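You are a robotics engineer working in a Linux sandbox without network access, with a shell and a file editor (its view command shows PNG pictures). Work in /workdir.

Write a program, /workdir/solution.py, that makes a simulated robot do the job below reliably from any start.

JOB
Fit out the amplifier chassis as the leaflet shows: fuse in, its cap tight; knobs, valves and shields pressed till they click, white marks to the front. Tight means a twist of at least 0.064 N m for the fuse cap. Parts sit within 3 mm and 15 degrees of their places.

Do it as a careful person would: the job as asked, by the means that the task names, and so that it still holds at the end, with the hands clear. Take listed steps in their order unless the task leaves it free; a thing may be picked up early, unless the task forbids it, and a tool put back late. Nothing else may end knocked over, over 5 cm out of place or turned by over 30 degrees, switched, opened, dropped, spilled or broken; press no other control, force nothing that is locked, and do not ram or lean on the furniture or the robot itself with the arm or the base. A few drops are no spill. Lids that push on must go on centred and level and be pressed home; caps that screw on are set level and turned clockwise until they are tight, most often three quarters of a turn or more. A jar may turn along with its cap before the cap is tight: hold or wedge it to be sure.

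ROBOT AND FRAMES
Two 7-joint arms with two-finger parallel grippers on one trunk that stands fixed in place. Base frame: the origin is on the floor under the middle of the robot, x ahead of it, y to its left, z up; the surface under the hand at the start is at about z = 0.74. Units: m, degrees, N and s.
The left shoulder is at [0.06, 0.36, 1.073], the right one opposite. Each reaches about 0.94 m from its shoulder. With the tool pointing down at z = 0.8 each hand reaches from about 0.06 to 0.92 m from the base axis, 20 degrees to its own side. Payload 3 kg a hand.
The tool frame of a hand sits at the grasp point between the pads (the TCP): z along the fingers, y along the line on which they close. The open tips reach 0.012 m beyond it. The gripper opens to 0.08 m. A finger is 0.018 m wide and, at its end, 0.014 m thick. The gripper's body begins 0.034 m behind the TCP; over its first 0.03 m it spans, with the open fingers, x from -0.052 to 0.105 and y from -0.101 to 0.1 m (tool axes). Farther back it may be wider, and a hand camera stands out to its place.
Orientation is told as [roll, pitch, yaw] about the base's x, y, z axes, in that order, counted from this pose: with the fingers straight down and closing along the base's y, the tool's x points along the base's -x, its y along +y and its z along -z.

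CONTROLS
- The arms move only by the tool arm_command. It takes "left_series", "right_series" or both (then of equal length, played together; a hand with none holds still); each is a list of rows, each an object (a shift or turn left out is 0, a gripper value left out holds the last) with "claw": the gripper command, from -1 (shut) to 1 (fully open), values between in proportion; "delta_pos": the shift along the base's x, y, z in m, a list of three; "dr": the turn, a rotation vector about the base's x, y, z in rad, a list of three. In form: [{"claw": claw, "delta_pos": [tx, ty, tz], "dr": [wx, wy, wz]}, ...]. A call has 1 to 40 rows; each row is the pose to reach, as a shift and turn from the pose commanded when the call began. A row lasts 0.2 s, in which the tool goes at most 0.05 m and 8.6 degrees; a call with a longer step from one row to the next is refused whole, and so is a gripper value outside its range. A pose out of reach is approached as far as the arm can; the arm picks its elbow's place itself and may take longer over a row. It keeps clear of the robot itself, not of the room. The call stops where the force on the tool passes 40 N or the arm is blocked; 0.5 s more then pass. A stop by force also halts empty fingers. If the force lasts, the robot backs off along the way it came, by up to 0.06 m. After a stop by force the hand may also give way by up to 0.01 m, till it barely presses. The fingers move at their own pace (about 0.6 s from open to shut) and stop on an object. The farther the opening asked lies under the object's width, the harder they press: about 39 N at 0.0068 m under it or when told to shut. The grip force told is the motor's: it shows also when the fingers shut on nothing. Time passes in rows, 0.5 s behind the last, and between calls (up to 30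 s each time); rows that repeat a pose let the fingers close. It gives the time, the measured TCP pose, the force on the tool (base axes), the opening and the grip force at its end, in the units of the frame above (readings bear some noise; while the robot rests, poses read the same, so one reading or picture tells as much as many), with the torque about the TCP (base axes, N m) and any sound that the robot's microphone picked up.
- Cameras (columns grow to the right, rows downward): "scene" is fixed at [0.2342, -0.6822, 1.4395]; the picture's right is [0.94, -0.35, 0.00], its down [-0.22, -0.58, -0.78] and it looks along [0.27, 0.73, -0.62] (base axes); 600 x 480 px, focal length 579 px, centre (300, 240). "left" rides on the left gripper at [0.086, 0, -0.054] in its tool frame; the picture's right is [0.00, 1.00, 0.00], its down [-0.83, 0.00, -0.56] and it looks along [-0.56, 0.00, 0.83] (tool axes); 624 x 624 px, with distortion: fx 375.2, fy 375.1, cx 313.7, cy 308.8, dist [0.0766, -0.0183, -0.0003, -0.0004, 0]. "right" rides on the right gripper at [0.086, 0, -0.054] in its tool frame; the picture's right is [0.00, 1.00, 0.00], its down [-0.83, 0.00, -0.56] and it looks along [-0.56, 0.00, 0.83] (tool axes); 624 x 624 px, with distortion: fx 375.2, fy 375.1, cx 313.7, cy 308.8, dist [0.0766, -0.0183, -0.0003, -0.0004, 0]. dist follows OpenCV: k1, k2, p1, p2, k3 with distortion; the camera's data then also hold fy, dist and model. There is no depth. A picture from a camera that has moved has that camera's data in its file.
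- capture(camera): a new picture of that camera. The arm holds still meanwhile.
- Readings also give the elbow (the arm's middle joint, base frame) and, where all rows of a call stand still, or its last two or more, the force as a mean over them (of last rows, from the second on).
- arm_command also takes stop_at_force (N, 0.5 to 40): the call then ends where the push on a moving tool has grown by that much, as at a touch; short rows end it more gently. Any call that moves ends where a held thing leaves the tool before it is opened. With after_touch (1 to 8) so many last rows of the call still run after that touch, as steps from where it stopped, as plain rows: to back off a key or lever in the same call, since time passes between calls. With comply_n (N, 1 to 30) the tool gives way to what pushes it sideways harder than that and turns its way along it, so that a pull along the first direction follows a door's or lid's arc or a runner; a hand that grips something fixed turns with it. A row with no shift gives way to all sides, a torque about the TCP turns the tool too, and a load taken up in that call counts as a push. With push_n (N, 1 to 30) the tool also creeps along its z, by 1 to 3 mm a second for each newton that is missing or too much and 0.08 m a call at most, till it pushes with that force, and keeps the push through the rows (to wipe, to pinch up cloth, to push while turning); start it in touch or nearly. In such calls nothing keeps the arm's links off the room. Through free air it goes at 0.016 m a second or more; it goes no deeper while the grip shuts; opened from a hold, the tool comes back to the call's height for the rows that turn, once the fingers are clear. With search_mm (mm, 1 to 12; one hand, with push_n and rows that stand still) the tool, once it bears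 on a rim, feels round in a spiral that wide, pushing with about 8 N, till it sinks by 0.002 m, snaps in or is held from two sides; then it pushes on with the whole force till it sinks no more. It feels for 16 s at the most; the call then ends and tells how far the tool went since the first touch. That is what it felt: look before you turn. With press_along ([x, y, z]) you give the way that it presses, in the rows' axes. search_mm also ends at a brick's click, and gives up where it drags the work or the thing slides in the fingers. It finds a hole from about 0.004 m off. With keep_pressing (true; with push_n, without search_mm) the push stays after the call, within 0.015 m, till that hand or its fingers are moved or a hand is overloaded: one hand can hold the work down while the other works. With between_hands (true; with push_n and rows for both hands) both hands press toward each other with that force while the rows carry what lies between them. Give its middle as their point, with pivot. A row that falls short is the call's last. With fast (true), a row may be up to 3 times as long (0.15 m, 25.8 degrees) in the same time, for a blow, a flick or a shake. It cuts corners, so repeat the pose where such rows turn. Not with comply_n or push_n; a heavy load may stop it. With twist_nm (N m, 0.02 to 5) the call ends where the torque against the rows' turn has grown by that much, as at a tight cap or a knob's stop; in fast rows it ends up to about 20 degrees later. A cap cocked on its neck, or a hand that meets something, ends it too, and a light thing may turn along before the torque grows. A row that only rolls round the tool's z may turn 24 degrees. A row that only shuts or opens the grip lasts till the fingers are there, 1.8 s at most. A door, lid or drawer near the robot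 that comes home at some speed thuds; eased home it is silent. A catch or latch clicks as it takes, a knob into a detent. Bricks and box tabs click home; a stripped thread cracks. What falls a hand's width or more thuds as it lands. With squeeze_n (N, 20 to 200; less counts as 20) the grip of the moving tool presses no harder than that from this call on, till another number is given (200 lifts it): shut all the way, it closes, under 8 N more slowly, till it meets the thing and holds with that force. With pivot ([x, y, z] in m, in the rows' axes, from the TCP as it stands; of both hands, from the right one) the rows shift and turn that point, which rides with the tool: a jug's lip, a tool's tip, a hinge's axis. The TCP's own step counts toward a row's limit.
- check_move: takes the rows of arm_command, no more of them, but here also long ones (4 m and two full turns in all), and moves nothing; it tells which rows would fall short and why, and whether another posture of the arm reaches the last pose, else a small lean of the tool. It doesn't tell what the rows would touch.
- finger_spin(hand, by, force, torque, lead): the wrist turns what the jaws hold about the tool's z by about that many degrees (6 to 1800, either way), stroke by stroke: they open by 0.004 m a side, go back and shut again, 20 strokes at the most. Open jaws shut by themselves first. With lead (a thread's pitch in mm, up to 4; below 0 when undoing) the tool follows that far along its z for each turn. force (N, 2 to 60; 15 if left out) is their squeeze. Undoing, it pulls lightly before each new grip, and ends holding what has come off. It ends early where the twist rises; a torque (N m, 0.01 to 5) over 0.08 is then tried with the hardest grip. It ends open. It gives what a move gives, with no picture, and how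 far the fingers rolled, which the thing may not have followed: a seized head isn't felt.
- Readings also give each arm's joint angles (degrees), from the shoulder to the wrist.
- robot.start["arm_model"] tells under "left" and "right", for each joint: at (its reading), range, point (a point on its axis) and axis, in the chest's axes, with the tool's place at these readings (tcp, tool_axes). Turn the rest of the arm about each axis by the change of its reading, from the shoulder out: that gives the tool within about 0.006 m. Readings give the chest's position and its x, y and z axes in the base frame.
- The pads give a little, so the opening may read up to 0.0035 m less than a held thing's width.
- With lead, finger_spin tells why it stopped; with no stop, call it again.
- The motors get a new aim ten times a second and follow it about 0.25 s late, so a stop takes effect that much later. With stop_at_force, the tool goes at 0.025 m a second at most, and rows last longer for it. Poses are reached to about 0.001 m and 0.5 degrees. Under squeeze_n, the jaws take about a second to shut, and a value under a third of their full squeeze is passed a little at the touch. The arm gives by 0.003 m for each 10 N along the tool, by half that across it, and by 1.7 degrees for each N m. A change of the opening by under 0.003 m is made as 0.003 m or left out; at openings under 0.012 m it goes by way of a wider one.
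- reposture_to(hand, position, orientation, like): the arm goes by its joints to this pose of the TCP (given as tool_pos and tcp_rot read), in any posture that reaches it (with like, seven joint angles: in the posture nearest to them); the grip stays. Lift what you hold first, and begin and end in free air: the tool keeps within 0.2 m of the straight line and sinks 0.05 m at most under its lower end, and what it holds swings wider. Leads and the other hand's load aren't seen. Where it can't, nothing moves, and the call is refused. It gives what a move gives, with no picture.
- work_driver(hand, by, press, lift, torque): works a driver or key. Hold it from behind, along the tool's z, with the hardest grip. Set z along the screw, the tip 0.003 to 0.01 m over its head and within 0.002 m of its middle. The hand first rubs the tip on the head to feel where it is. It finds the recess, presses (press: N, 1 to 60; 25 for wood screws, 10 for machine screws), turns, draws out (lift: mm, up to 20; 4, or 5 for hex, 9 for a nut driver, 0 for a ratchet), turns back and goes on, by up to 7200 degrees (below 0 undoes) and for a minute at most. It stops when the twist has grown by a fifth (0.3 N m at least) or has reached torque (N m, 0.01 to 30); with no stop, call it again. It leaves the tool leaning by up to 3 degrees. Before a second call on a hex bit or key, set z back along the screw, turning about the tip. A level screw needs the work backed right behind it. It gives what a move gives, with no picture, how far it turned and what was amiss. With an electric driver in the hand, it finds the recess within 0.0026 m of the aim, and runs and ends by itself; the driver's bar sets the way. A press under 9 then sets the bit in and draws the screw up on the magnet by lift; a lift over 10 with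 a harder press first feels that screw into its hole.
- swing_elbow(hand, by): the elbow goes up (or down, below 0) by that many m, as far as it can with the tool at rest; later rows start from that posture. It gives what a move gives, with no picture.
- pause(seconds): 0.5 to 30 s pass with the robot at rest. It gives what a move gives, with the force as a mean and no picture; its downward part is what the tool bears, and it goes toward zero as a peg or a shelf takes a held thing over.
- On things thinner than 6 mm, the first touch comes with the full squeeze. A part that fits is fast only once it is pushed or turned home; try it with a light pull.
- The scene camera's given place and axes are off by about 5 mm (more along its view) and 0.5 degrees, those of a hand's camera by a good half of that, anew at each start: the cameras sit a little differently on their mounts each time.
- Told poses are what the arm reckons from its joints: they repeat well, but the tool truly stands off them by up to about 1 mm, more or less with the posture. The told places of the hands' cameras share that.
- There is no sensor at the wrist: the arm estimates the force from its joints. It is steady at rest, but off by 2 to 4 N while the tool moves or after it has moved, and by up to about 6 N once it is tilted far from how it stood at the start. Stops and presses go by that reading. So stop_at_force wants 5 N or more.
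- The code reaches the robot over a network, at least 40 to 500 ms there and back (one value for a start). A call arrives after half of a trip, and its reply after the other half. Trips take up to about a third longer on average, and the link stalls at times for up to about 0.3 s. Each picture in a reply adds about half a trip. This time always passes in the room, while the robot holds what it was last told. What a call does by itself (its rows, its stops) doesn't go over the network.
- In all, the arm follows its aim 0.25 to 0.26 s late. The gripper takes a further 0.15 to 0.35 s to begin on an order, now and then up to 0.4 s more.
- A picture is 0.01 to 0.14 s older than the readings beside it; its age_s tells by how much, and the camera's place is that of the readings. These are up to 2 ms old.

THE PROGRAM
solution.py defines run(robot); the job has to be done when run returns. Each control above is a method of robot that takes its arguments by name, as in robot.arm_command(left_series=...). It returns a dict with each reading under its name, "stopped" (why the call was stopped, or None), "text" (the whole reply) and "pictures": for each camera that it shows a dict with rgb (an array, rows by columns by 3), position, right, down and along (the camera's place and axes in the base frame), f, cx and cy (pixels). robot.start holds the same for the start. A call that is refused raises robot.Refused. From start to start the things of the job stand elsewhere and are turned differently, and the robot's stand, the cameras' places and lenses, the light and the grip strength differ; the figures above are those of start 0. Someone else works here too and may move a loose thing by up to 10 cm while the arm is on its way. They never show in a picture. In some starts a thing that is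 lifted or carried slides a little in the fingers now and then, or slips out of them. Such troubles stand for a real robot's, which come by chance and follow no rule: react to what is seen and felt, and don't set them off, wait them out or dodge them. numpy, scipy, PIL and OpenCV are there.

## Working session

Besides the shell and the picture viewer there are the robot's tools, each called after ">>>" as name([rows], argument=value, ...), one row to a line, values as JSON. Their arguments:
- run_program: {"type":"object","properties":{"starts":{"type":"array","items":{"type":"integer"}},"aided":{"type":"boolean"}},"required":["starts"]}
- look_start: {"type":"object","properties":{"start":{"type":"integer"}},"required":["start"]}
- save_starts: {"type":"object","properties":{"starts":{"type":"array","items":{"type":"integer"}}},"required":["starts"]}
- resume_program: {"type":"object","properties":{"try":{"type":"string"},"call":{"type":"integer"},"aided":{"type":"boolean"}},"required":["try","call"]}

Start 0 reads:
time_s: 0.0
left_tool_pos: [0.4922, 0.2708, 1.0398]
left_tcp_rot: [0.0, 0.0, 0.0]
left_wrist_force: [0.0, 0.0, 0.0]
left_wrist_torque: [0.0, 0.0, 0.0]
left_gripper_width: 0.08
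left_grip_force: 0.0
left_joint angles: [4.9, -16.3, 6.5, 141.2, 2.2, 55.0, 9.9]
left_elbow: [0.049, 0.352, 1.3992]
right_tool_pos: [0.6236, -0.1904, 1.102]
right_tcp_rot: [0.0, 0.0, 0.1]
right_wrist_force: [0.0, 0.0, 0.0]
right_wrist_torque: [0.0, 0.0, 0.0]
right_gripper_width: 0.08
right_grip_force: 0.1
right_joint angles: [11.7, 5.9, 5.2, 106.6, -0.6, 67.6, 17.1]
right_elbow: [0.1698, -0.329, 1.3791]
chest position: [0.0001, 0.0001, 1.0731]
chest axes: [[1.0, -0.0002, 0.0], [0.0002, 1.0, 0.0], [0.0, 0.0, 1.0]]
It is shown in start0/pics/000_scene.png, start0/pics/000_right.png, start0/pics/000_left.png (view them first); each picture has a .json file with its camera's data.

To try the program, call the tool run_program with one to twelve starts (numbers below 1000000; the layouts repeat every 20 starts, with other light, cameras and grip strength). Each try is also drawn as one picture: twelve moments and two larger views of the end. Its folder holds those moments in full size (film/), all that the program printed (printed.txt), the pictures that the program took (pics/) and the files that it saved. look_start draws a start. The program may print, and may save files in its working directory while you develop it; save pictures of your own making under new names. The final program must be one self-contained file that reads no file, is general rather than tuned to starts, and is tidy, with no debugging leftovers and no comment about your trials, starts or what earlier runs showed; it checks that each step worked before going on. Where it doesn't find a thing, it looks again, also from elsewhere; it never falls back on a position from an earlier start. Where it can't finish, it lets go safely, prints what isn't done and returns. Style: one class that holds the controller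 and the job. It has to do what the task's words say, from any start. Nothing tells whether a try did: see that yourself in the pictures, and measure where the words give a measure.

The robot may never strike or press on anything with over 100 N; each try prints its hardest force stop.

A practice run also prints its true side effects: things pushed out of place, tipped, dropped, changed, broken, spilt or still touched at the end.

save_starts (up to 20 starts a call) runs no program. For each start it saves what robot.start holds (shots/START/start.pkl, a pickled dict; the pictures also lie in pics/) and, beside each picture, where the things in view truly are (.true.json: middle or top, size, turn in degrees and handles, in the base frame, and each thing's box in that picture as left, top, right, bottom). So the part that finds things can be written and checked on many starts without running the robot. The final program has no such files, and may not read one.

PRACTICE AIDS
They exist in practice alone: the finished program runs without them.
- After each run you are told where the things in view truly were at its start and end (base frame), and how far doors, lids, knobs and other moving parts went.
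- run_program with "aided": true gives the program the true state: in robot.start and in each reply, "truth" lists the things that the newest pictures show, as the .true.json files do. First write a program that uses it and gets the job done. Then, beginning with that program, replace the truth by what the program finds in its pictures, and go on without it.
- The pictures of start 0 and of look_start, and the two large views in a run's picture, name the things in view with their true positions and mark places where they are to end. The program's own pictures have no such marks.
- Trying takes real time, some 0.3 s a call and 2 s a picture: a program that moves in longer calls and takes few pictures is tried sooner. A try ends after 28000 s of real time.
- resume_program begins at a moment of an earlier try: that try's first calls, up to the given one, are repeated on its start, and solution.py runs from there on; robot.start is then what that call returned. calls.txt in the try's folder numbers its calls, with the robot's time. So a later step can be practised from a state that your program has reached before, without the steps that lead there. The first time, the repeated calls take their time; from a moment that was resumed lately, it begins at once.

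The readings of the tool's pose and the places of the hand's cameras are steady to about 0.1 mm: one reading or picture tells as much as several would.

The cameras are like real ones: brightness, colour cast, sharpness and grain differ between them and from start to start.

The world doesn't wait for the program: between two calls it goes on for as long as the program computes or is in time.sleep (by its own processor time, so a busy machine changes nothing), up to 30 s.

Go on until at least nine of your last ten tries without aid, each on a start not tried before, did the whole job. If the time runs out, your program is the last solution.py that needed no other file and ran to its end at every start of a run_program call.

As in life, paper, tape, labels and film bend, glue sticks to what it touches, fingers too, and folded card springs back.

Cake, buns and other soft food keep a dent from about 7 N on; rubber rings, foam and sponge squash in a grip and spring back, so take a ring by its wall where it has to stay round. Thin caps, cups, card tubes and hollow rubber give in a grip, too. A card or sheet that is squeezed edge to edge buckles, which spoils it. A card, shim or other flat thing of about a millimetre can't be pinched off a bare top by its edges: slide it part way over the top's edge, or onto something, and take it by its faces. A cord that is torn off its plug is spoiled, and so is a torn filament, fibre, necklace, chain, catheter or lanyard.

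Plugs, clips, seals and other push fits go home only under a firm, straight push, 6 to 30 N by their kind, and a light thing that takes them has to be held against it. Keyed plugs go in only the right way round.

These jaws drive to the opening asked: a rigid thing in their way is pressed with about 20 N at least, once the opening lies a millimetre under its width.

```bash
cd /workdir; ls -laR . | head -50; cat start0/pics/*.json; nproc; free -g; python3 -c "import cv2, scipy, numpy, sys; print(cv2.__version__, scipy.__version__, numpy.__version__, sys.version)"
```

```text
.:
total 16
drwxr-xr-x  4 agent agent 4096 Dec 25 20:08 .
drwxr-xr-x 22 root  root  4096 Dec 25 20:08 ..
drwxr-xr-x  2 agent agent 4096 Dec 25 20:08 pics
drwxr-xr-x  3 agent agent 4096 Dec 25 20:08 start0

./pics:
total 8
drwxr-xr-x 2 agent agent 4096 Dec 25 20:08 .
drwxr-xr-x 4 agent agent 4096 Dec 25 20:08 ..

./start0:
total 12
drwxr-xr-x 3 agent agent 4096 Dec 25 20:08 .
drwxr-xr-x 4 agent agent 4096 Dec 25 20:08 ..
drwxr-xr-x 2 agent agent 4096 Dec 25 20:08 pics

./start0/pics:
total 1460
drwxr-xr-x 2 agent agent   4096 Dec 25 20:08 .
drwxr-xr-x 3 agent agent   4096 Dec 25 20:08 ..
-rw-r--r-- 1 agent agent    276 Jan  1  1970 000_left.json
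-rw-r--r-- 1 agent agent 543545 Jan  1  1970 000_left.png
-rw-r--r-- 1 agent agent    276 Jan  1  1970 000_right.json
-rw-r--r-- 1 agent agent 471891 Jan  1  1970 000_right.png
-rw-r--r-- 1 agent agent    199 Jan  1  1970 000_scene.json
-rw-r--r-- 1 agent agent 450678 Jan  1  1970 000_scene.png
{"position": [0.4053, 0.2704, 1.0941], "right": [0.0015, 1.0, 0.0003], "down": [0.8255, -0.0014, 0.5643], "along": [0.5643, -0.0006, -0.8256], "f": 375.2, "cx": 313.7, "cy": 308.8, "fy": 375.1, "dist": [0.0766, -0.0183, -0.0003, -0.0004, 0], "model": "radial", "age_s": 0.042}{"position": [0.5372, -0.1899, 1.1567], "right": [-0.0006, 1.0, -0.0001], "down": [0.8259, 0.0005, 0.5639], "along": [0.5638, 0.0003, -0.8259], "f": 375.2, "cx": 313.7, "cy": 308.8, "fy": 375.1, "dist": [0.0766, -0.0183, -0.0003, -0.0004, 0], "model": "radial", "age_s": 0.03}{"position": [0.2342, -0.6822, 1.4395], "right": [0.9382, -0.3461, 0.0], "down": [-0.2151, -0.5833, -0.7833], "along": [0.2711, 0.7349, -0.6217], "f": 579.2, "cx": 300.0, "cy": 240.0, "age_s": 0.065}2
               total        used        free      shared  buff/cache   available
Mem:               3           0           3           0           0           3
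Swap:              0           0           0
4.12.0 1.16.1 2.3.5 3.13.15 (main, Aug  5 2026, 12:25:43) [GCC 15.3.0]
```

View /workdir/start0/pics/000_scene.png

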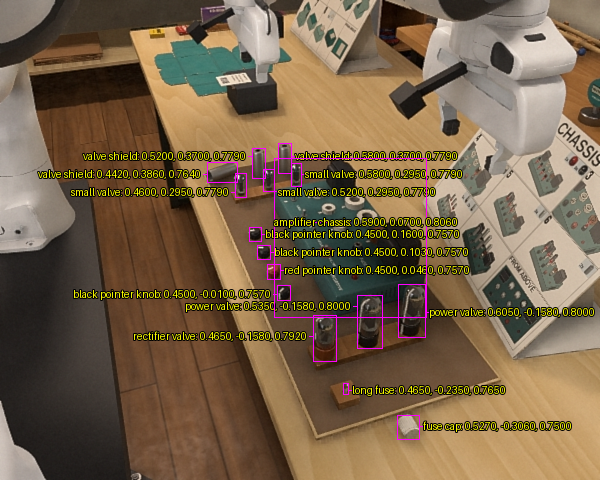

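View /workdir/start0/pics/000_right.png

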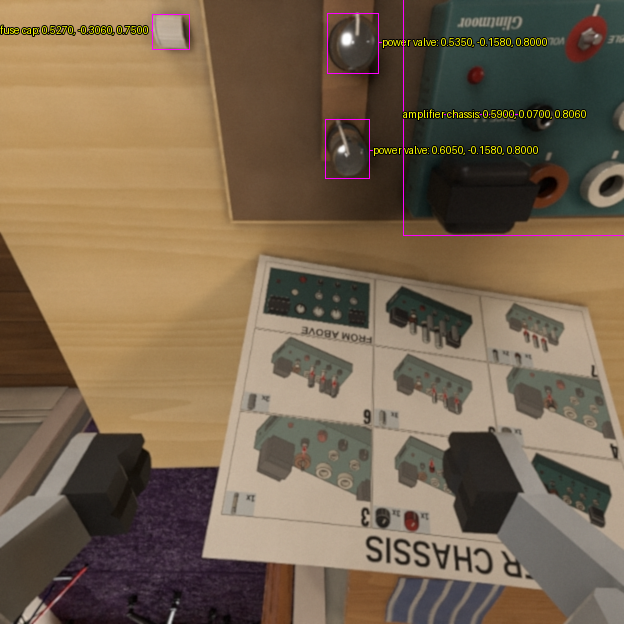

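View /workdir/start0/pics/000_left.png

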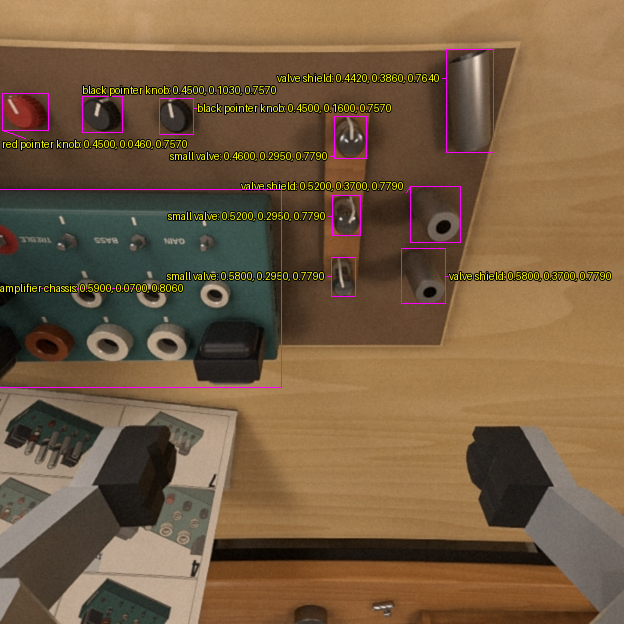

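>>> save_starts(starts=[0,1,2,3,4,5,6,7,8,9,10,11,12,13,14,15,16,17,18,19])

```text
shots/0: start.pkl, pics/000_scene.true.json, pics/000_right.true.json, pics/000_left.true.json
shots/1: start.pkl, pics/000_scene.true.json, pics/000_right.true.json, pics/000_left.true.json
shots/2: start.pkl, pics/000_scene.true.json, pics/000_right.true.json, pics/000_left.true.json
shots/3: start.pkl, pics/000_scene.true.json, pics/000_right.true.json, pics/000_left.true.json
shots/4: start.pkl, pics/000_scene.true.json, pics/000_right.true.json, pics/000_left.true.json
shots/5: start.pkl, pics/000_scene.true.json, pics/000_right.true.json, pics/000_left.true.json
shots/6: start.pkl, pics/000_scene.true.json, pics/000_right.true.json, pics/000_left.true.json
shots/7: start.pkl, pics/000_scene.true.json, pics/000_right.true.json, pics/000_left.true.json
shots/8: start.pkl, pics/000_scene.true.json, pics/000_right.true.json, pics/000_left.true.json
shots/9: start.pkl, pics/000_scene.true.json, pics/000_right.true.json, pics/000_left.true.json
shots/10: start.pkl, pics/000_scene.true.json, pics/000_right.true.json, pics/000_left.true.json
shots/11: start.pkl, pics/000_scene.true.json, pics/000_right.true.json, pics/000_left.true.json
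shots/12: start.pkl, pics/000_scene.true.json, pics/000_right.true.json, pics/000_left.true.json
shots/13: start.pkl, pics/000_scene.true.json, pics/000_right.true.json, pics/000_left.true.json
shots/14: start.pkl, pics/000_scene.true.json, pics/000_right.true.json, pics/000_left.true.json
shots/15: start.pkl, pics/000_scene.true.json, pics/000_right.true.json, pics/000_left.true.json
shots/16: start.pkl, pics/000_scene.true.json, pics/000_right.true.json, pics/000_left.true.json
shots/17: start.pkl, pics/000_scene.true.json, pics/000_right.true.json, pics/000_left.true.json
shots/18: start.pkl, pics/000_scene.true.json, pics/000_right.true.json, pics/000_left.true.json
shots/19: start.pkl, pics/000_scene.true.json, pics/000_right.true.json, pics/000_left.true.json
```

```bash
cd /workdir; ls shots/0 shots/0/pics; cat shots/0/pics/000_scene.true.json; echo; python3 -c "
import pickle
d=pickle.load(open('shots/0/start.pkl','rb'))
for k,v in d.items():
    if k=='pictures':
        for c,p in v.items(): print(c,{a:(b if a!='rgb' else b.shape) for a,b in p.items()})
    else: print(k,':',v)
"
```

```text
shots/0:
pics
start.pkl

shots/0/pics:
000_left.json
000_left.png
000_left.true.json
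000_right.json
000_right.png
000_right.true.json
000_scene.json
000_scene.png
000_scene.true.json
{"time_s": 0.0, "things": [{"name": "long fuse", "centre": [0.465, -0.235, 0.765], "size": [0.006, 0.006, 0.032], "yaw": -90.0, "tilt": 0, "foot_top_z": [0.749, 0.781], "box": [343, 383, 348, 394]}, {"name": "black pointer knob", "centre": [0.45, 0.16, 0.757], "size": [0.022, 0.021, 0.017], "yaw": -90.0, "tilt": 0, "foot_top_z": [0.749, 0.766], "box": [249, 227, 261, 241]}, {"name": "black pointer knob", "centre": [0.45, -0.01, 0.757], "size": [0.022, 0.021, 0.017], "yaw": -55.0, "tilt": 0, "foot_top_z": [0.749, 0.766], "box": [277, 285, 290, 300]}, {"name": "black pointer knob", "centre": [0.45, 0.103, 0.757], "size": [0.022, 0.021, 0.017], "yaw": -120.0, "tilt": 0, "foot_top_z": [0.749, 0.766], "box": [257, 245, 270, 259]}, {"name": "red pointer knob", "centre": [0.45, 0.046, 0.757], "size": [0.022, 0.021, 0.017], "yaw": -80.0, "tilt": 0, "foot_top_z": [0.749, 0.766], "box": [267, 264, 280, 279]}, {"name": "small valve", "centre": [0.46, 0.295, 0.779], "size": [0.021, 0.021, 0.054], "yaw": -90.0, "tilt": 0, "foot_top_z": [0.752, 0.806], "box": [235, 173, 246, 196]}, {"name": "valve shield", "centre": [0.442, 0.386, 0.764], "size": [0.029, 0.029, 0.061], "yaw": 11.0, "tilt": 90, "foot_top_z": [0.749, 0.778], "box": [207, 162, 237, 182]}, {"name": "small valve", "centre": [0.52, 0.295, 0.779], "size": [0.021, 0.021, 0.054], "yaw": -120.0, "tilt": 0, "foot_top_z": [0.752, 0.806], "box": [263, 168, 274, 191]}, {"name": "valve shield", "centre": [0.52, 0.37, 0.779], "size": [0.029, 0.029, 0.061], "yaw": -90.0, "tilt": 0, "foot_top_z": [0.749, 0.81], "box": [252, 148, 265, 178]}, {"name": "small valve", "centre": [0.58, 0.295, 0.779], "size": [0.021, 0.021, 0.054], "yaw": -75.0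, "tilt": 0, "foot_top_z": [0.752, 0.806], "box": [291, 163, 301, 186]}, {"name": "valve shield", "centre": [0.58, 0.37, 0.779], "size": [0.029, 0.029, 0.061], "yaw": -90.0, "tilt": 0, "foot_top_z": [0.749, 0.81], "box": [278, 143, 291, 173]}, {"name": "power valve", "centre": [0.605, -0.158, 0.8], "size": [0.033, 0.031, 0.099], "yaw": -70.0, "tilt": 0, "foot_top_z": [0.751, 0.85], "box": [398, 284, 425, 337]}, {"name": "power valve", "centre": [0.535, -0.158, 0.8], "size": [0.033, 0.031, 0.099], "yaw": -90.0, "tilt": 0, "foot_top_z": [0.751, 0.85], "box": [357, 294, 382, 348]}, {"name": "rectifier valve", "centre": [0.465, -0.158, 0.792], "size": [0.033, 0.031, 0.083], "yaw": -125.0, "tilt": 0, "foot_top_z": [0.751, 0.834], "box": [313, 314, 336, 361]}, {"name": "fuse cap", "centre": [0.527, -0.306, 0.75], "size": [0.021, 0.021, 0.024], "yaw": 178.0, "tilt": 88, "foot_top_z": [0.736, 0.764], "box": [397, 415, 419, 439]}, {"name": "amplifier chassis", "centre": [0.59, 0.07, 0.806], "size": [0.32, 0.16, 0.114], "yaw": -90.0, "tilt": 0, "foot_top_z": [0.749, 0.863], "box": [274, 158, 426, 317]}]}
stopped : None
text : time_s: 0.0
left_tool_pos: [0.4922, 0.2708, 1.0398]
left_tcp_rot: [0.0, 0.0, 0.0]
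left_wrist_force: [0.0, 0.0, 0.0]
left_wrist_torque: [0.0, 0.0, 0.0]
left_gripper_width: 0.08
left_grip_force: 0.0
left_joint angles: [4.9, -16.3, 6.5, 141.2, 2.2, 55.0, 9.9]
left_elbow: [0.049, 0.352, 1.3992]
right_tool_pos: [0.6236, -0.1904, 1.102]
right_tcp_rot: [0.0, 0.0, 0.1]
right_wrist_force: [0.0, 0.0, 0.0]
right_wrist_torque: [0.0, 0.0, 0.0]
right_gripper_width: 0.08
right_grip_force: 0.1
right_joint angles: [11.7, 5.9, 5.2, 106.6, -0.6, 67.6, 17.1]
right_elbow: [0.1698, -0.329, 1.3791]
chest position: [0.0001, 0.0001, 1.0731]
chest axes: [[1.0, -0.0002, 0.0], [0.0002, 1.0, 0.0], [0.0, 0.0, 1.0]]
time_s : 0.0
left_tool_pos : [0.4922, 0.2708, 1.0398]
left_tcp_rot : [0.0, 0.0, 0.0]
left_wrist_force : [0.0, 0.0, 0.0]
left_wrist_torque : [0.0, 0.0, 0.0]
left_gripper_width : 0.08
left_grip_force : 0.0
left_joint angles : [4.9, -16.3, 6.5, 141.2, 2.2, 55.0, 9.9]
left_elbow : [0.049, 0.352, 1.3992]
right_tool_pos : [0.6236, -0.1904, 1.102]
right_tcp_rot : [0.0, 0.0, 0.1]
right_wrist_force : [0.0, 0.0, 0.0]
right_wrist_torque : [0.0, 0.0, 0.0]
right_gripper_width : 0.08
right_grip_force : 0.1
right_joint angles : [11.7, 5.9, 5.2, 106.6, -0.6, 67.6, 17.1]
right_elbow : [0.1698, -0.329, 1.3791]
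chest position : [0.0001, 0.0001, 1.0731]
chest axes : [[1.0, -0.0002, 0.0], [0.0002, 1.0, 0.0], [0.0, 0.0, 1.0]]
scene {'position': array([ 0.2342, -0.6822,  1.4395]), 'right': array([ 0.9382, -0.3461,  0.    ]), 'down': array([-0.2151, -0.5833, -0.7833]), 'along': array([ 0.2711,  0.7349, -0.6217]), 'f': 579.2, 'cx': 300.0, 'cy': 240.0, 'age_s': 0.065, 'rgb': (480, 600, 3)}
right {'position': array([ 0.5372, -0.1899,  1.1567]), 'right': array([-6.e-04,  1.e+00, -1.e-04]), 'down': array([8.259e-01, 5.000e-04, 5.639e-01]), 'along': array([ 5.638e-01,  3.000e-04, -8.259e-01]), 'f': 375.2, 'cx': 313.7, 'cy': 308.8, 'fy': 375.1, 'dist': array([ 0.0766, -0.0183, -0.0003, -0.0004,  0.    ]), 'model': 'radial', 'age_s': 0.03, 'rgb': (624, 624, 3)}
left {'position': array([0.4053, 0.2704, 1.0941]), 'right': array([1.5e-03, 1.0e+00, 3.0e-04]), 'down': array([ 0.8255, -0.0014,  0.5643]), 'along': array([ 5.643e-01, -6.000e-04, -8.256e-01]), 'f': 375.2, 'cx': 313.7, 'cy': 308.8, 'fy': 375.1, 'dist': array([ 0.0766, -0.0183, -0.0003, -0.0004,  0.    ]), 'model': 'radial', 'age_s': 0.042, 'rgb': (624, 624, 3)}
arm_model : {'left': {'at': [4.95, -16.29, 6.5, 141.17, 2.19, 55.01, 9.9], 'range': [[-164.0, 164.0], [-99.0, 99.0], [-164.0, 164.0], [6.0, 174.0], [-164.0, 164.0], [-33.0, 179.0], [-209.0, 119.0]], 'point': [[0.06, 0.36, 0.0], [0.06, 0.36, 0.0], [-0.0283, 0.3676, 0.3033], [0.0493, 0.3516, 0.3263], [0.4053, 0.2861, 0.1738], [0.4053, 0.2861, 0.1738], [0.492, 0.271, 0.0669]], 'axis': [[0.0, 0.0, -1.0], [0.0862, 0.9963, 0.0], [0.2794, -0.0242, -0.9599], [0.1939, 0.9805, 0.0317], [-0.8073, 0.1411, 0.573], [0.1724, 0.985, 0.0004], [-0.0005, -0.0003, 1.0]], 'slides': [False, False, False, False, False, False, False], 'tcp': [0.4921, 0.271, -0.0331], 'tool_axes': [[-1.0, 0.0006, -0.0005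], [0.0006, 1.0, 0.0003], [0.0005, 0.0003, -1.0]]}, 'right': {'at': [11.73, 5.87, 5.25, 106.56, -0.58, 67.6, 17.09], 'range': [[-164.0, 164.0], [-99.0, 99.0], [-164.0, 164.0], [6.0, 174.0], [-164.0, 164.0], [-33.0, 179.0], [-209.0, 119.0]], 'point': [[0.06, -0.36, 0.0], [0.06, -0.36, 0.0], [0.0916, -0.3534, 0.3143], [0.1701, -0.3294, 0.3059], [0.5396, -0.2161, 0.2359], [0.5396, -0.2161, 0.2359], [0.6237, -0.1901, 0.1289]], 'axis': [[0.0, 0.0, 1.0], [-0.2033, 0.9791, 0.0], [0.1001, 0.0208, 0.9948], [-0.2916, 0.9565, 0.0094], [0.8833, 0.273, -0.381], [-0.2953, 0.9554, 0.0], [0.0, 0.0, -1.0]], 'slides': [False, False, False, False, False, False, False], 'tcp': [0.6237, -0.1901, 0.0289], 'tool_axes': [[-1.0, -0.0015, 0.0], [-0.0015, 1.0, 0.0], [0.0, 0.0, -1.0]]}}
```

```bash
cd /workdir; python3 -c "
from PIL import Image
for g in range(0,20,6):
    W=Image.new('RGB',(1800,960))
    for i in range(6):
        if g+i<20: W.paste(Image.open(f'shots/{g+i}/pics/000_scene.png'),((i%3)*600,(i//3)*480))
    W.save(f'pics/scenes{g}.png')
"
```

```text
(no output)
```

View /workdir/pics/scenes0.png

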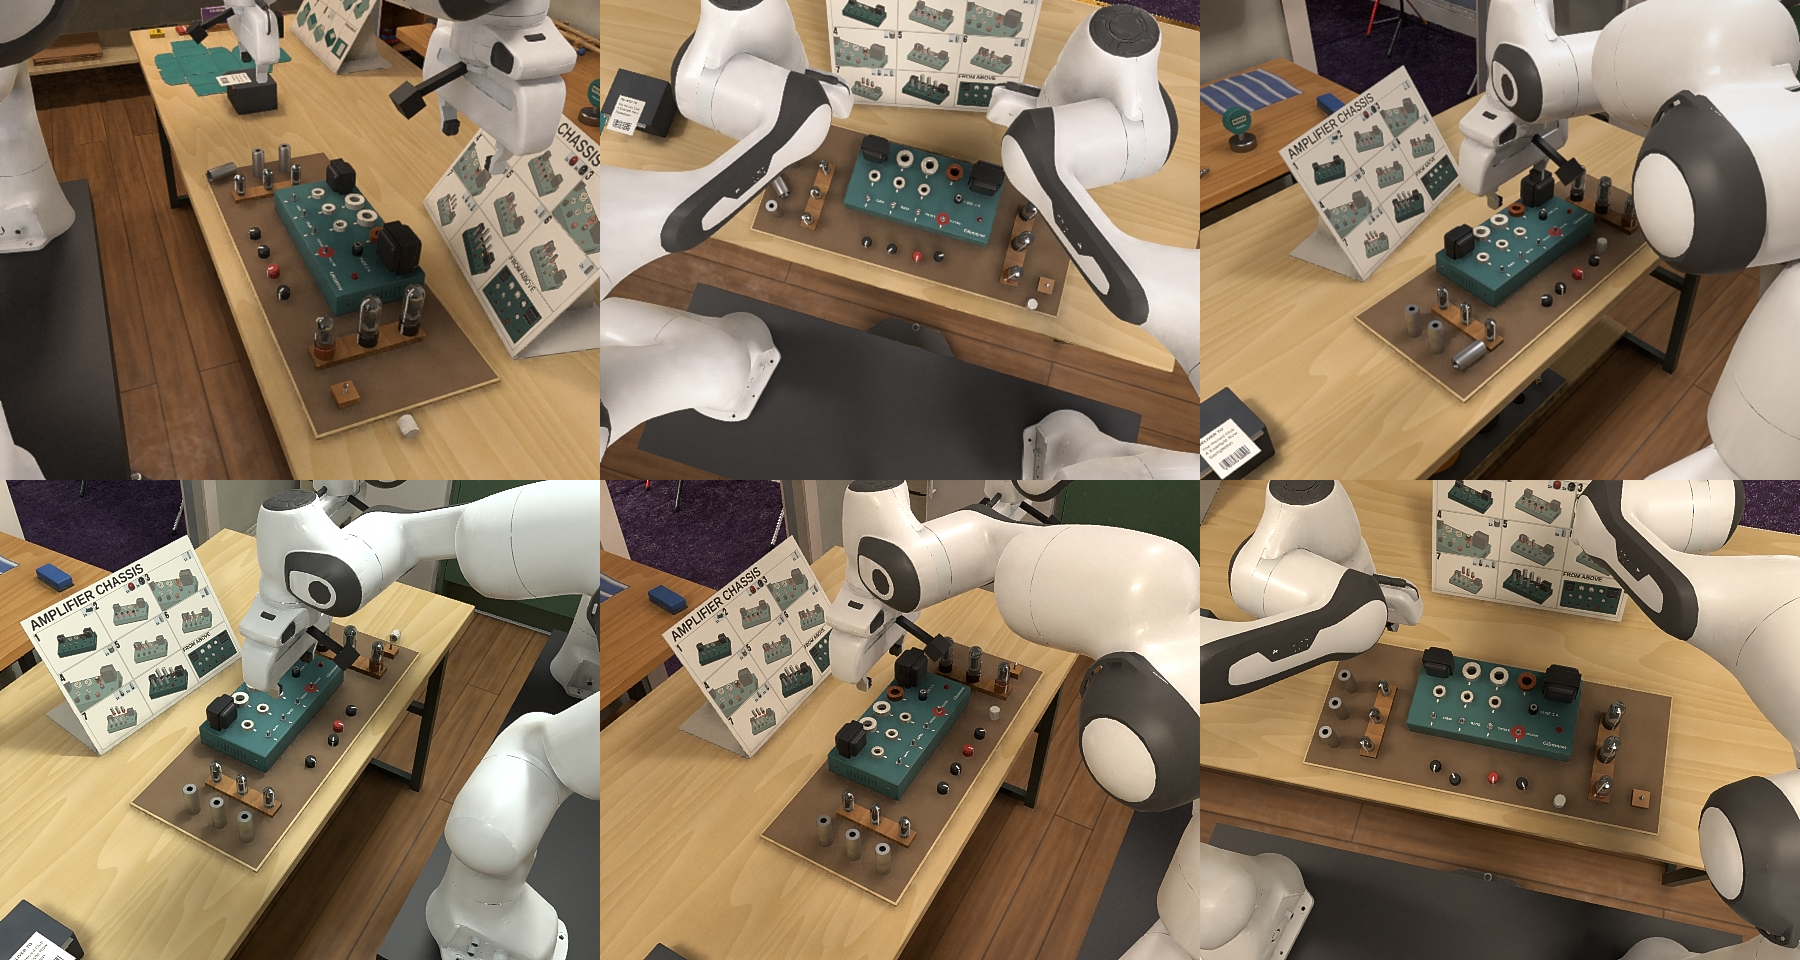

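```bash
cd /workdir; python3 -c "
import json,pickle
for s in range(20):
    d=pickle.load(open(f'shots/{s}/start.pkl','rb'))
    T={}
    for c in ['scene','left','right']:
        for t in json.load(open(f'shots/{s}/pics/000_{c}.true.json'))['things']:
            T[(t['name'],tuple(t['centre']))]=t
    print('==',s,len(T),d['left_tool_pos'],d['right_tool_pos'],d['pictures']['scene']['position'])
    if s<4:
      for k in sorted(T): t=T[k]; print('   ',t['name'],t['centre'],t['size'],t['yaw'],t['tilt'],t['foot_top_z'])
    else:
      for k in sorted(T):
        t=T[k]
        if t['tilt']>5 or 'chassis' in t['name'] or 'fuse' in t['name']: print('   ',t['name'],t['centre'],t['yaw'],t['tilt'],t['foot_top_z'])
"
```

```text
== 0 16 [0.4922, 0.2708, 1.0398] [0.6236, -0.1904, 1.102] [ 0.2342 -0.6822  1.4395]
    amplifier chassis [0.59, 0.07, 0.806] [0.32, 0.16, 0.114] -90.0 0 [0.749, 0.863]
    black pointer knob [0.45, -0.01, 0.757] [0.022, 0.021, 0.017] -55.0 0 [0.749, 0.766]
    black pointer knob [0.45, 0.103, 0.757] [0.022, 0.021, 0.017] -120.0 0 [0.749, 0.766]
    black pointer knob [0.45, 0.16, 0.757] [0.022, 0.021, 0.017] -90.0 0 [0.749, 0.766]
    fuse cap [0.527, -0.306, 0.75] [0.021, 0.021, 0.024] 178.0 88 [0.736, 0.764]
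    long fuse [0.465, -0.235, 0.765] [0.006, 0.006, 0.032] -90.0 0 [0.749, 0.781]
    power valve [0.535, -0.158, 0.8] [0.033, 0.031, 0.099] -90.0 0 [0.751, 0.85]
    power valve [0.605, -0.158, 0.8] [0.033, 0.031, 0.099] -70.0 0 [0.751, 0.85]
    rectifier valve [0.465, -0.158, 0.792] [0.033, 0.031, 0.083] -125.0 0 [0.751, 0.834]
    red pointer knob [0.45, 0.046, 0.757] [0.022, 0.021, 0.017] -80.0 0 [0.749, 0.766]
    small valve [0.46, 0.295, 0.779] [0.021, 0.021, 0.054] -90.0 0 [0.752, 0.806]
    small valve [0.52, 0.295, 0.779] [0.021, 0.021, 0.054] -120.0 0 [0.752, 0.806]
    small valve [0.58, 0.295, 0.779] [0.021, 0.021, 0.054] -75.0 0 [0.752, 0.806]
    valve shield [0.442, 0.386, 0.764] [0.029, 0.029, 0.061] 11.0 90 [0.749, 0.778]
    valve shield [0.52, 0.37, 0.779] [0.029, 0.029, 0.061] -90.0 0 [0.749, 0.81]
    valve shield [0.58, 0.37, 0.779] [0.029, 0.029, 0.061] -90.0 0 [0.749, 0.81]
== 1 16 [0.4817, 0.2958, 1.0869] [0.5338, -0.1024, 1.0965] [0.1911 0.025  1.8257]
    amplifier chassis [0.49, 0.07, 0.806] [0.32, 0.16, 0.114] -90.0 0 [0.749, 0.863]
    black pointer knob [0.35, 0.103, 0.757] [0.022, 0.021, 0.017] -120.0 0 [0.749, 0.766]
    black pointer knob [0.35, 0.16, 0.757] [0.022, 0.021, 0.017] -90.0 0 [0.749, 0.766]
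    black pointer knob [0.362, 0.001, 0.757] [0.022, 0.021, 0.017] 33.0 0 [0.749, 0.766]
    brown parts board [0.45, 0.07, 0.752] [0.7, 0.29, 0.025] -90.0 0 [0.74, 0.765]
    fuse cap [0.318, -0.215, 0.761] [0.021, 0.021, 0.024] 157.0 0 [0.749, 0.772]
    power valve [0.435, -0.158, 0.8] [0.033, 0.031, 0.099] -90.0 0 [0.751, 0.85]
    power valve [0.505, -0.158, 0.8] [0.033, 0.031, 0.099] -70.0 0 [0.751, 0.85]
    rectifier valve [0.365, -0.158, 0.792] [0.033, 0.031, 0.083] -125.0 0 [0.751, 0.834]
    red pointer knob [0.35, 0.046, 0.757] [0.022, 0.021, 0.017] -80.0 0 [0.749, 0.766]
    small valve [0.36, 0.295, 0.779] [0.021, 0.021, 0.054] -90.0 0 [0.752, 0.806]
    small valve [0.42, 0.295, 0.779] [0.021, 0.021, 0.054] -120.0 0 [0.752, 0.806]
    small valve [0.48, 0.295, 0.779] [0.021, 0.021, 0.054] -75.0 0 [0.752, 0.806]
    valve shield [0.36, 0.37, 0.779] [0.029, 0.029, 0.061] -90.0 0 [0.749, 0.81]
    valve shield [0.421, 0.387, 0.764] [0.029, 0.029, 0.061] 37.0 90 [0.749, 0.778]
    valve shield [0.48, 0.37, 0.779] [0.029, 0.029, 0.061] -90.0 0 [0.749, 0.81]
== 2 16 [0.5314, 0.1178, 1.0884] [0.5683, -0.3416, 1.0349] [0.0129 0.7394 1.6435]
    amplifier chassis [0.69, -0.08, 0.806] [0.32, 0.16, 0.114] -90.0 0 [0.749, 0.863]
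    black pointer knob [0.548, -0.002, 0.757] [0.022, 0.021, 0.017] 138.0 0 [0.749, 0.766]
    black pointer knob [0.55, -0.16, 0.757] [0.022, 0.021, 0.017] -55.0 0 [0.749, 0.766]
    black pointer knob [0.55, -0.047, 0.757] [0.022, 0.021, 0.017] -120.0 0 [0.749, 0.766]
    fuse cap [0.565, -0.208, 0.761] [0.021, 0.021, 0.024] 123.0 0 [0.749, 0.772]
    long fuse [0.565, -0.385, 0.765] [0.006, 0.006, 0.032] -90.0 0 [0.749, 0.781]
    power valve [0.635, -0.308, 0.8] [0.033, 0.031, 0.099] -90.0 0 [0.751, 0.85]
    power valve [0.705, -0.308, 0.8] [0.033, 0.031, 0.099] -70.0 0 [0.751, 0.85]
    rectifier valve [0.565, -0.308, 0.792] [0.033, 0.031, 0.083] -125.0 0 [0.751, 0.834]
    red pointer knob [0.55, -0.104, 0.757] [0.022, 0.021, 0.017] -80.0 0 [0.749, 0.766]
    small valve [0.56, 0.145, 0.779] [0.021, 0.021, 0.054] -90.0 0 [0.752, 0.806]
    small valve [0.62, 0.145, 0.779] [0.021, 0.021, 0.054] -120.0 0 [0.752, 0.806]
    small valve [0.68, 0.145, 0.779] [0.021, 0.021, 0.054] -75.0 0 [0.752, 0.806]
    valve shield [0.559, 0.202, 0.764] [0.029, 0.029, 0.061] 69.0 90 [0.749, 0.778]
    valve shield [0.62, 0.22, 0.779] [0.029, 0.029, 0.061] -90.0 0 [0.749, 0.81]
    valve shield [0.68, 0.22, 0.779] [0.029, 0.029, 0.061] -90.0 0 [0.749, 0.81]
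== 3 16 [0.4323, 0.3043, 1.0685] [0.5875, -0.1119, 1.0522] [0.0143 0.9583 1.7315]
    amplifier chassis [0.59, 0.12, 0.806] [0.32, 0.16, 0.114] -90.0 0 [0.749, 0.863]
    black pointer knob [0.44, 0.136, 0.757] [0.022, 0.021, 0.017] -156.0 0 [0.749, 0.766]
    black pointer knob [0.45, 0.04, 0.757] [0.022, 0.021, 0.017] -55.0 0 [0.749, 0.766]
    black pointer knob [0.45, 0.21, 0.757] [0.022, 0.021, 0.017] -90.0 0 [0.749, 0.766]
    brown parts board [0.55, 0.12, 0.752] [0.7, 0.29, 0.025] -90.0 0 [0.74, 0.765]
    fuse cap [0.485, -0.256, 0.75] [0.021, 0.021, 0.024] 180.0 90 [0.737, 0.763]
    power valve [0.535, -0.108, 0.8] [0.033, 0.031, 0.099] -90.0 0 [0.751, 0.85]
    power valve [0.605, -0.108, 0.8] [0.033, 0.031, 0.099] -70.0 0 [0.751, 0.85]
    rectifier valve [0.465, -0.108, 0.792] [0.033, 0.031, 0.083] -125.0 0 [0.751, 0.834]
    red pointer knob [0.45, 0.096, 0.757] [0.022, 0.021, 0.017] -80.0 0 [0.749, 0.766]
    small valve [0.46, 0.345, 0.779] [0.021, 0.021, 0.054] -90.0 0 [0.752, 0.806]
    small valve [0.52, 0.345, 0.779] [0.021, 0.021, 0.054] -120.0 0 [0.752, 0.806]
    small valve [0.58, 0.345, 0.779] [0.021, 0.021, 0.054] -75.0 0 [0.752, 0.806]
    valve shield [0.46, 0.42, 0.779] [0.029, 0.029, 0.061] -90.0 0 [0.749, 0.81]
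    valve shield [0.52, 0.42, 0.779] [0.029, 0.029, 0.061] -90.0 0 [0.749, 0.81]
    valve shield [0.58, 0.42, 0.779] [0.029, 0.029, 0.061] -90.0 0 [0.749, 0.81]
== 4 16 [0.5707, 0.1128, 1.1099] [0.58, -0.3767, 1.0685] [0.1608 0.7799 1.7367]
    amplifier chassis [0.64, -0.08, 0.806] -90.0 0 [0.749, 0.863]
    fuse cap [0.497, -0.229, 0.761] 34.0 0 [0.749, 0.772]
    long fuse [0.515, -0.385, 0.765] -90.0 0 [0.749, 0.781]
== 5 16 [0.4936, 0.2308, 1.0278] [0.658, -0.1652, 1.0643] [ 0.0976 -0.0677  1.7643]
    amplifier chassis [0.49, 0.02, 0.806] -90.0 0 [0.749, 0.863]
    fuse cap [0.33, -0.136, 0.761] 65.0 0 [0.749, 0.772]
== 6 16 [0.619, 0.2519, 1.044] [0.513, -0.1781, 1.0898] [0.3101 1.1097 1.5982]
    amplifier chassis [0.59, 0.02, 0.806] -90.0 0 [0.749, 0.863]
    fuse cap [0.579, -0.355, 0.75] 15.0 88 [0.736, 0.764]
    long fuse [0.465, -0.285, 0.765] -90.0 0 [0.749, 0.781]
    valve shield [0.601, 0.325, 0.764] 27.0 90 [0.749, 0.778]
== 7 16 [0.5004, 0.1629, 1.0527] [0.6377, -0.2458, 1.1247] [ 0.3853 -0.6956  1.5395]
    amplifier chassis [0.64, -0.03, 0.806] -90.0 0 [0.749, 0.863]
    fuse cap [0.494, -0.41, 0.75] -13.0 90 [0.737, 0.763]
    long fuse [0.515, -0.335, 0.765] -90.0 0 [0.749, 0.781]
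== 8 16 [0.4754, 0.3109, 1.107] [0.4988, -0.1527, 1.1186] [ 0.517  -0.7455  1.3848]
    amplifier chassis [0.64, 0.07, 0.806] -90.0 0 [0.749, 0.863]
    fuse cap [0.462, -0.243, 0.761] 128.0 0 [0.749, 0.772]
    long fuse [0.515, -0.235, 0.765] -90.0 0 [0.749, 0.781]
    valve shield [0.522, 0.355, 0.764] -26.0 90 [0.749, 0.778]
== 9 16 [0.4975, 0.2323, 1.1103] [0.5581, -0.2585, 1.0367] [0.6136 0.5212 1.6862]
    amplifier chassis [0.74, -0.03, 0.806] -90.0 0 [0.749, 0.863]
    fuse cap [0.592, -0.37, 0.761] 80.0 0 [0.749, 0.772]
    long fuse [0.615, -0.335, 0.765] -90.0 0 [0.749, 0.781]
    valve shield [0.592, 0.273, 0.764] 37.0 90 [0.749, 0.778]
== 10 16 [0.561, 0.3063, 1.087] [0.5348, -0.177, 1.1148] [ 0.1201 -0.6283  1.4307]
    amplifier chassis [0.59, 0.02, 0.806] -90.0 0 [0.749, 0.863]
    fuse cap [0.575, -0.347, 0.75] -7.0 90 [0.737, 0.763]
    long fuse [0.465, -0.285, 0.765] -90.0 0 [0.749, 0.781]
== 11 16 [0.5385, 0.2648, 1.0876] [0.5827, -0.1804, 1.0856] [0.5886 0.7586 1.5822]
    amplifier chassis [0.69, 0.07, 0.806] -90.0 0 [0.749, 0.863]
    fuse cap [0.57, -0.3, 0.75] -1.0 90 [0.737, 0.763]
    long fuse [0.565, -0.235, 0.765] -90.0 0 [0.749, 0.781]
    valve shield [0.546, 0.389, 0.764] 27.0 90 [0.749, 0.778]
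== 12 16 [0.5482, 0.3323, 1.026] [0.5485, -0.1992, 1.0535] [ 0.0262 -0.5726  1.3642]
    amplifier chassis [0.59, 0.07, 0.806] -90.0 0 [0.749, 0.863]
    fuse cap [0.595, -0.263, 0.761] -155.0 0 [0.749, 0.772]
    long fuse [0.465, -0.235, 0.765] -90.0 0 [0.749, 0.781]
== 13 16 [0.4862, 0.3715, 1.0724] [0.6417, -0.1087, 1.0489] [0.6247 0.8186 1.5553]
    amplifier chassis [0.64, 0.12, 0.806] -90.0 0 [0.749, 0.863]
    fuse cap [0.478, -0.002, 0.761] 157.0 0 [0.749, 0.772]
== 14 16 [0.5349, 0.2801, 1.0175] [0.5757, -0.2617, 1.0751] [ 0.2743 -0.1044  1.8163]
    amplifier chassis [0.59, 0.02, 0.806] -90.0 0 [0.749, 0.863]
    fuse cap [0.429, -0.133, 0.761] -53.0 0 [0.749, 0.772]
    long fuse [0.465, -0.285, 0.765] -90.0 0 [0.749, 0.781]
    valve shield [0.444, 0.304, 0.764] -125.0 90 [0.749, 0.778]
== 15 16 [0.6559, 0.2342, 1.0265] [0.5597, -0.275, 1.1263] [ 0.0601 -0.8905  1.7076]
    amplifier chassis [0.69, -0.03, 0.806] -90.0 0 [0.749, 0.863]
    fuse cap [0.681, -0.379, 0.761] 7.0 0 [0.749, 0.772]
    long fuse [0.565, -0.335, 0.765] -90.0 0 [0.749, 0.781]
== 16 16 [0.5431, 0.1046, 1.0563] [0.5675, -0.3311, 1.0971] [ 0.0399 -0.6636  1.4899]
    amplifier chassis [0.49, -0.08, 0.806] -90.0 0 [0.749, 0.863]
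    fuse cap [0.278, -0.301, 0.75] -95.0 90 [0.736, 0.765]
    long fuse [0.365, -0.385, 0.765] -90.0 0 [0.749, 0.781]
    valve shield [0.364, 0.234, 0.764] -40.0 90 [0.749, 0.778]
== 17 16 [0.4911, 0.2382, 1.1231] [0.6277, -0.1471, 1.0789] [0.2789 0.9612 1.7537]
    amplifier chassis [0.64, 0.07, 0.806] -90.0 0 [0.749, 0.863]
    fuse cap [0.649, -0.271, 0.761] -166.0 0 [0.749, 0.772]
    long fuse [0.515, -0.235, 0.765] -90.0 0 [0.749, 0.781]
    valve shield [0.567, 0.388, 0.764] 113.0 90 [0.749, 0.778]
== 18 16 [0.5737, 0.3329, 1.098] [0.52, -0.1609, 1.0331] [ 0.1611 -0.7679  1.2394]
    amplifier chassis [0.59, 0.02, 0.806] -90.0 0 [0.749, 0.863]
    fuse cap [0.622, -0.299, 0.761] 92.0 0 [0.749, 0.772]
    long fuse [0.465, -0.285, 0.765] -90.0 0 [0.749, 0.781]
== 19 16 [0.4626, 0.2756, 1.0295] [0.6547, -0.1186, 1.0732] [0.7151 0.9232 1.4475]
    amplifier chassis [0.64, 0.12, 0.806] -90.0 0 [0.749, 0.863]
    fuse cap [0.46, 0.09, 0.761] 47.0 0 [0.749, 0.772]
```

```bash
cd /workdir; cat > truth_all.py <<'E'
import json,pickle,numpy as np
def truth(s):
    T={}
    for c in ['scene','left','right']:
        for t in json.load(open(f'shots/{s}/pics/000_{c}.true.json'))['things']:
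            T[(t['name'],tuple(t['centre']))]=t
    return list(T.values())
if __name__=='__main__':
  base=None
  for s in range(20):
    T=truth(s)
    ch=[t for t in T if 'chassis' in t['name']][0]
    c=np.array(ch['centre'])
    print('==',s,c,ch['yaw'])
    for t in sorted(T,key=lambda t:(t['name'],t['centre'][1])):
        r=np.round(np.array(t['centre'])-c*[1,1,0],3)
        key=(t['name'],r[0],r[1],t['yaw'])
        nominal=[('black pointer knob',-0.14,0.09,-90),('black pointer knob',-0.14,-0.08,-55),('black pointer knob',-0.14,0.033,-120),('red pointer knob',-0.14,-0.024,-80),('long fuse',-0.125,-0.305,-90),('power valve',-0.055,-0.228,-90),('power valve',0.015,-0.228,-70),('rectifier valve',-0.125,-0.228,-125),('small valve',-0.13,0.225,-90),('small valve',-0.07,0.225,-120),('small valve',-0.01,0.225,-75),('valve shield',-0.13,0.3,-90),('valve shield',-0.07,0.3,-90),('valve shield',-0.01,0.3,-90),('amplifier chassis',0,0,-90)]
        if any(n[0]==key[0] and abs(n[1]-key[1])<.0015 and abs(n[2]-key[2])<.0015 and abs(n[3]-key[3])<2 for n in nominal): continue
        print('    ',t['name'],r,t['yaw'],t['tilt'],t['foot_top_z'],{k:v for k,v in t.items() if k not in('name','centre','yaw','tilt','foot_top_z','box','size')})
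E
python3 truth_all.py
```

```text
== 0 [0.59  0.07  0.806] -90.0
     fuse cap [-0.063 -0.376  0.75 ] 178.0 88 [0.736, 0.764] {}
     valve shield [-0.148  0.316  0.764] 11.0 90 [0.749, 0.778] {}
== 1 [0.49  0.07  0.806] -90.0
     black pointer knob [-0.128 -0.069  0.757] 33.0 0 [0.749, 0.766] {}
     brown parts board [-0.04   0.     0.752] -90.0 0 [0.74, 0.765] {}
     fuse cap [-0.172 -0.285  0.761] 157.0 0 [0.749, 0.772] {}
     valve shield [-0.069  0.317  0.764] 37.0 90 [0.749, 0.778] {}
== 2 [ 0.69  -0.08   0.806] -90.0
     black pointer knob [-0.142  0.078  0.757] 138.0 0 [0.749, 0.766] {}
     fuse cap [-0.125 -0.128  0.761] 123.0 0 [0.749, 0.772] {}
     valve shield [-0.131  0.282  0.764] 69.0 90 [0.749, 0.778] {}
== 3 [0.59  0.12  0.806] -90.0
     black pointer knob [-0.15   0.016  0.757] -156.0 0 [0.749, 0.766] {}
     brown parts board [-0.04   0.     0.752] -90.0 0 [0.74, 0.765] {}
     fuse cap [-0.105 -0.376  0.75 ] 180.0 90 [0.737, 0.763] {}
== 4 [ 0.64  -0.08   0.806] -90.0
     fuse cap [-0.143 -0.149  0.761] 34.0 0 [0.749, 0.772] {}
== 5 [0.49  0.02  0.806] -90.0
     black pointer knob [-0.158  0.047  0.757] 128.0 0 [0.749, 0.766] {}
     fuse cap [-0.16  -0.156  0.761] 65.0 0 [0.749, 0.772] {}
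     leaflet [ 0.349 -0.011  0.873] -89.0 0 [0.74, 1.005] {}
== 6 [0.59  0.02  0.806] -90.0
     black pointer knob [-0.125 -0.073  0.757] 55.0 0 [0.749, 0.766] {}
     fuse cap [-0.011 -0.375  0.75 ] 15.0 88 [0.736, 0.764] {}
     valve shield [0.011 0.305 0.764] 27.0 90 [0.749, 0.778] {}
== 7 [ 0.64  -0.03   0.806] -90.0
     fuse cap [-0.146 -0.38   0.75 ] -13.0 90 [0.737, 0.763] {}
== 8 [0.64  0.07  0.806] -90.0
     black pointer knob [-0.129  0.052  0.757] -39.0 0 [0.749, 0.766] {}
     fuse cap [-0.178 -0.313  0.761] 128.0 0 [0.749, 0.772] {}
     valve shield [-0.118  0.285  0.764] -26.0 90 [0.749, 0.778] {}
== 9 [ 0.74  -0.03   0.806] -90.0
     black pointer knob [-0.155 -0.079  0.757] 43.0 0 [0.749, 0.766] {}
     fuse cap [-0.148 -0.34   0.761] 80.0 0 [0.749, 0.772] {}
     red pointer knob [-0.155 -0.033  0.757] -26.0 0 [0.749, 0.766] {}
     valve shield [-0.148  0.303  0.764] 37.0 90 [0.749, 0.778] {}
== 10 [0.59  0.02  0.806] -90.0
     fuse cap [-0.015 -0.367  0.75 ] -7.0 90 [0.737, 0.763] {}
== 11 [0.69  0.07  0.806] -90.0
     black pointer knob [-0.144 -0.07   0.757] 29.0 0 [0.749, 0.766] {}
     fuse cap [-0.12 -0.37  0.75] -1.0 90 [0.737, 0.763] {}
     valve shield [-0.144  0.319  0.764] 27.0 90 [0.749, 0.778] {}
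== 12 [0.59  0.07  0.806] -90.0
     black pointer knob [-0.121  0.021  0.757] -10.0 0 [0.749, 0.766] {}
     black pointer knob [-0.124  0.08   0.757] 145.0 0 [0.749, 0.766] {}
     fuse cap [ 0.005 -0.333  0.761] -155.0 0 [0.749, 0.772] {}
== 13 [0.64  0.12  0.806] -90.0
     brown parts board [-0.04   0.     0.752] -90.0 0 [0.74, 0.765] {}
     fuse cap [-0.162 -0.122  0.761] 157.0 0 [0.749, 0.772] {}
== 14 [0.59  0.02  0.806] -90.0
     black pointer knob [-0.126  0.047  0.757] -170.0 0 [0.749, 0.766] {}
     fuse cap [-0.161 -0.153  0.761] -53.0 0 [0.749, 0.772] {}
     red pointer knob [-0.13  -0.023  0.757] 173.0 0 [0.749, 0.766] {}
     valve shield [-0.146  0.284  0.764] -125.0 90 [0.749, 0.778] {}
== 15 [ 0.69  -0.03   0.806] -90.0
     black pointer knob [-0.137  0.02   0.757] 143.0 0 [0.749, 0.766] {}
     fuse cap [-0.009 -0.349  0.761] 7.0 0 [0.749, 0.772] {}
     red pointer knob [-0.126 -0.036  0.757] 114.0 0 [0.749, 0.766] {}
== 16 [ 0.49  -0.08   0.806] -90.0
     fuse cap [-0.212 -0.221  0.75 ] -95.0 90 [0.736, 0.765] {}
     red pointer knob [-0.126 -0.04   0.757] -96.0 0 [0.749, 0.766] {}
     valve shield [-0.126  0.314  0.764] -40.0 90 [0.749, 0.778] {}
== 17 [0.64  0.07  0.806] -90.0
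     black pointer knob [-0.147  0.044  0.757] -164.0 0 [0.749, 0.766] {}
     black pointer knob [-0.159  0.093  0.757] -92.0 0 [0.749, 0.766] {}
     fuse cap [ 0.009 -0.341  0.761] -166.0 0 [0.749, 0.772] {}
     valve shield [-0.073  0.318  0.764] 113.0 90 [0.749, 0.778] {}
== 18 [0.59  0.02  0.806] -90.0
     black pointer knob [-0.121 -0.085  0.757] -44.0 0 [0.749, 0.766] {}
     black pointer knob [-0.122  0.034  0.757] 166.0 0 [0.749, 0.766] {}
     black pointer knob [-0.122  0.084  0.757] 159.0 0 [0.749, 0.766] {}
     fuse cap [ 0.032 -0.319  0.761] 92.0 0 [0.749, 0.772] {}
== 19 [0.64  0.12  0.806] -90.0
     brown parts board [-0.04   0.     0.752] -90.0 0 [0.74, 0.765] {}
     fuse cap [-0.18  -0.03   0.761] 47.0 0 [0.749, 0.772] {}
```

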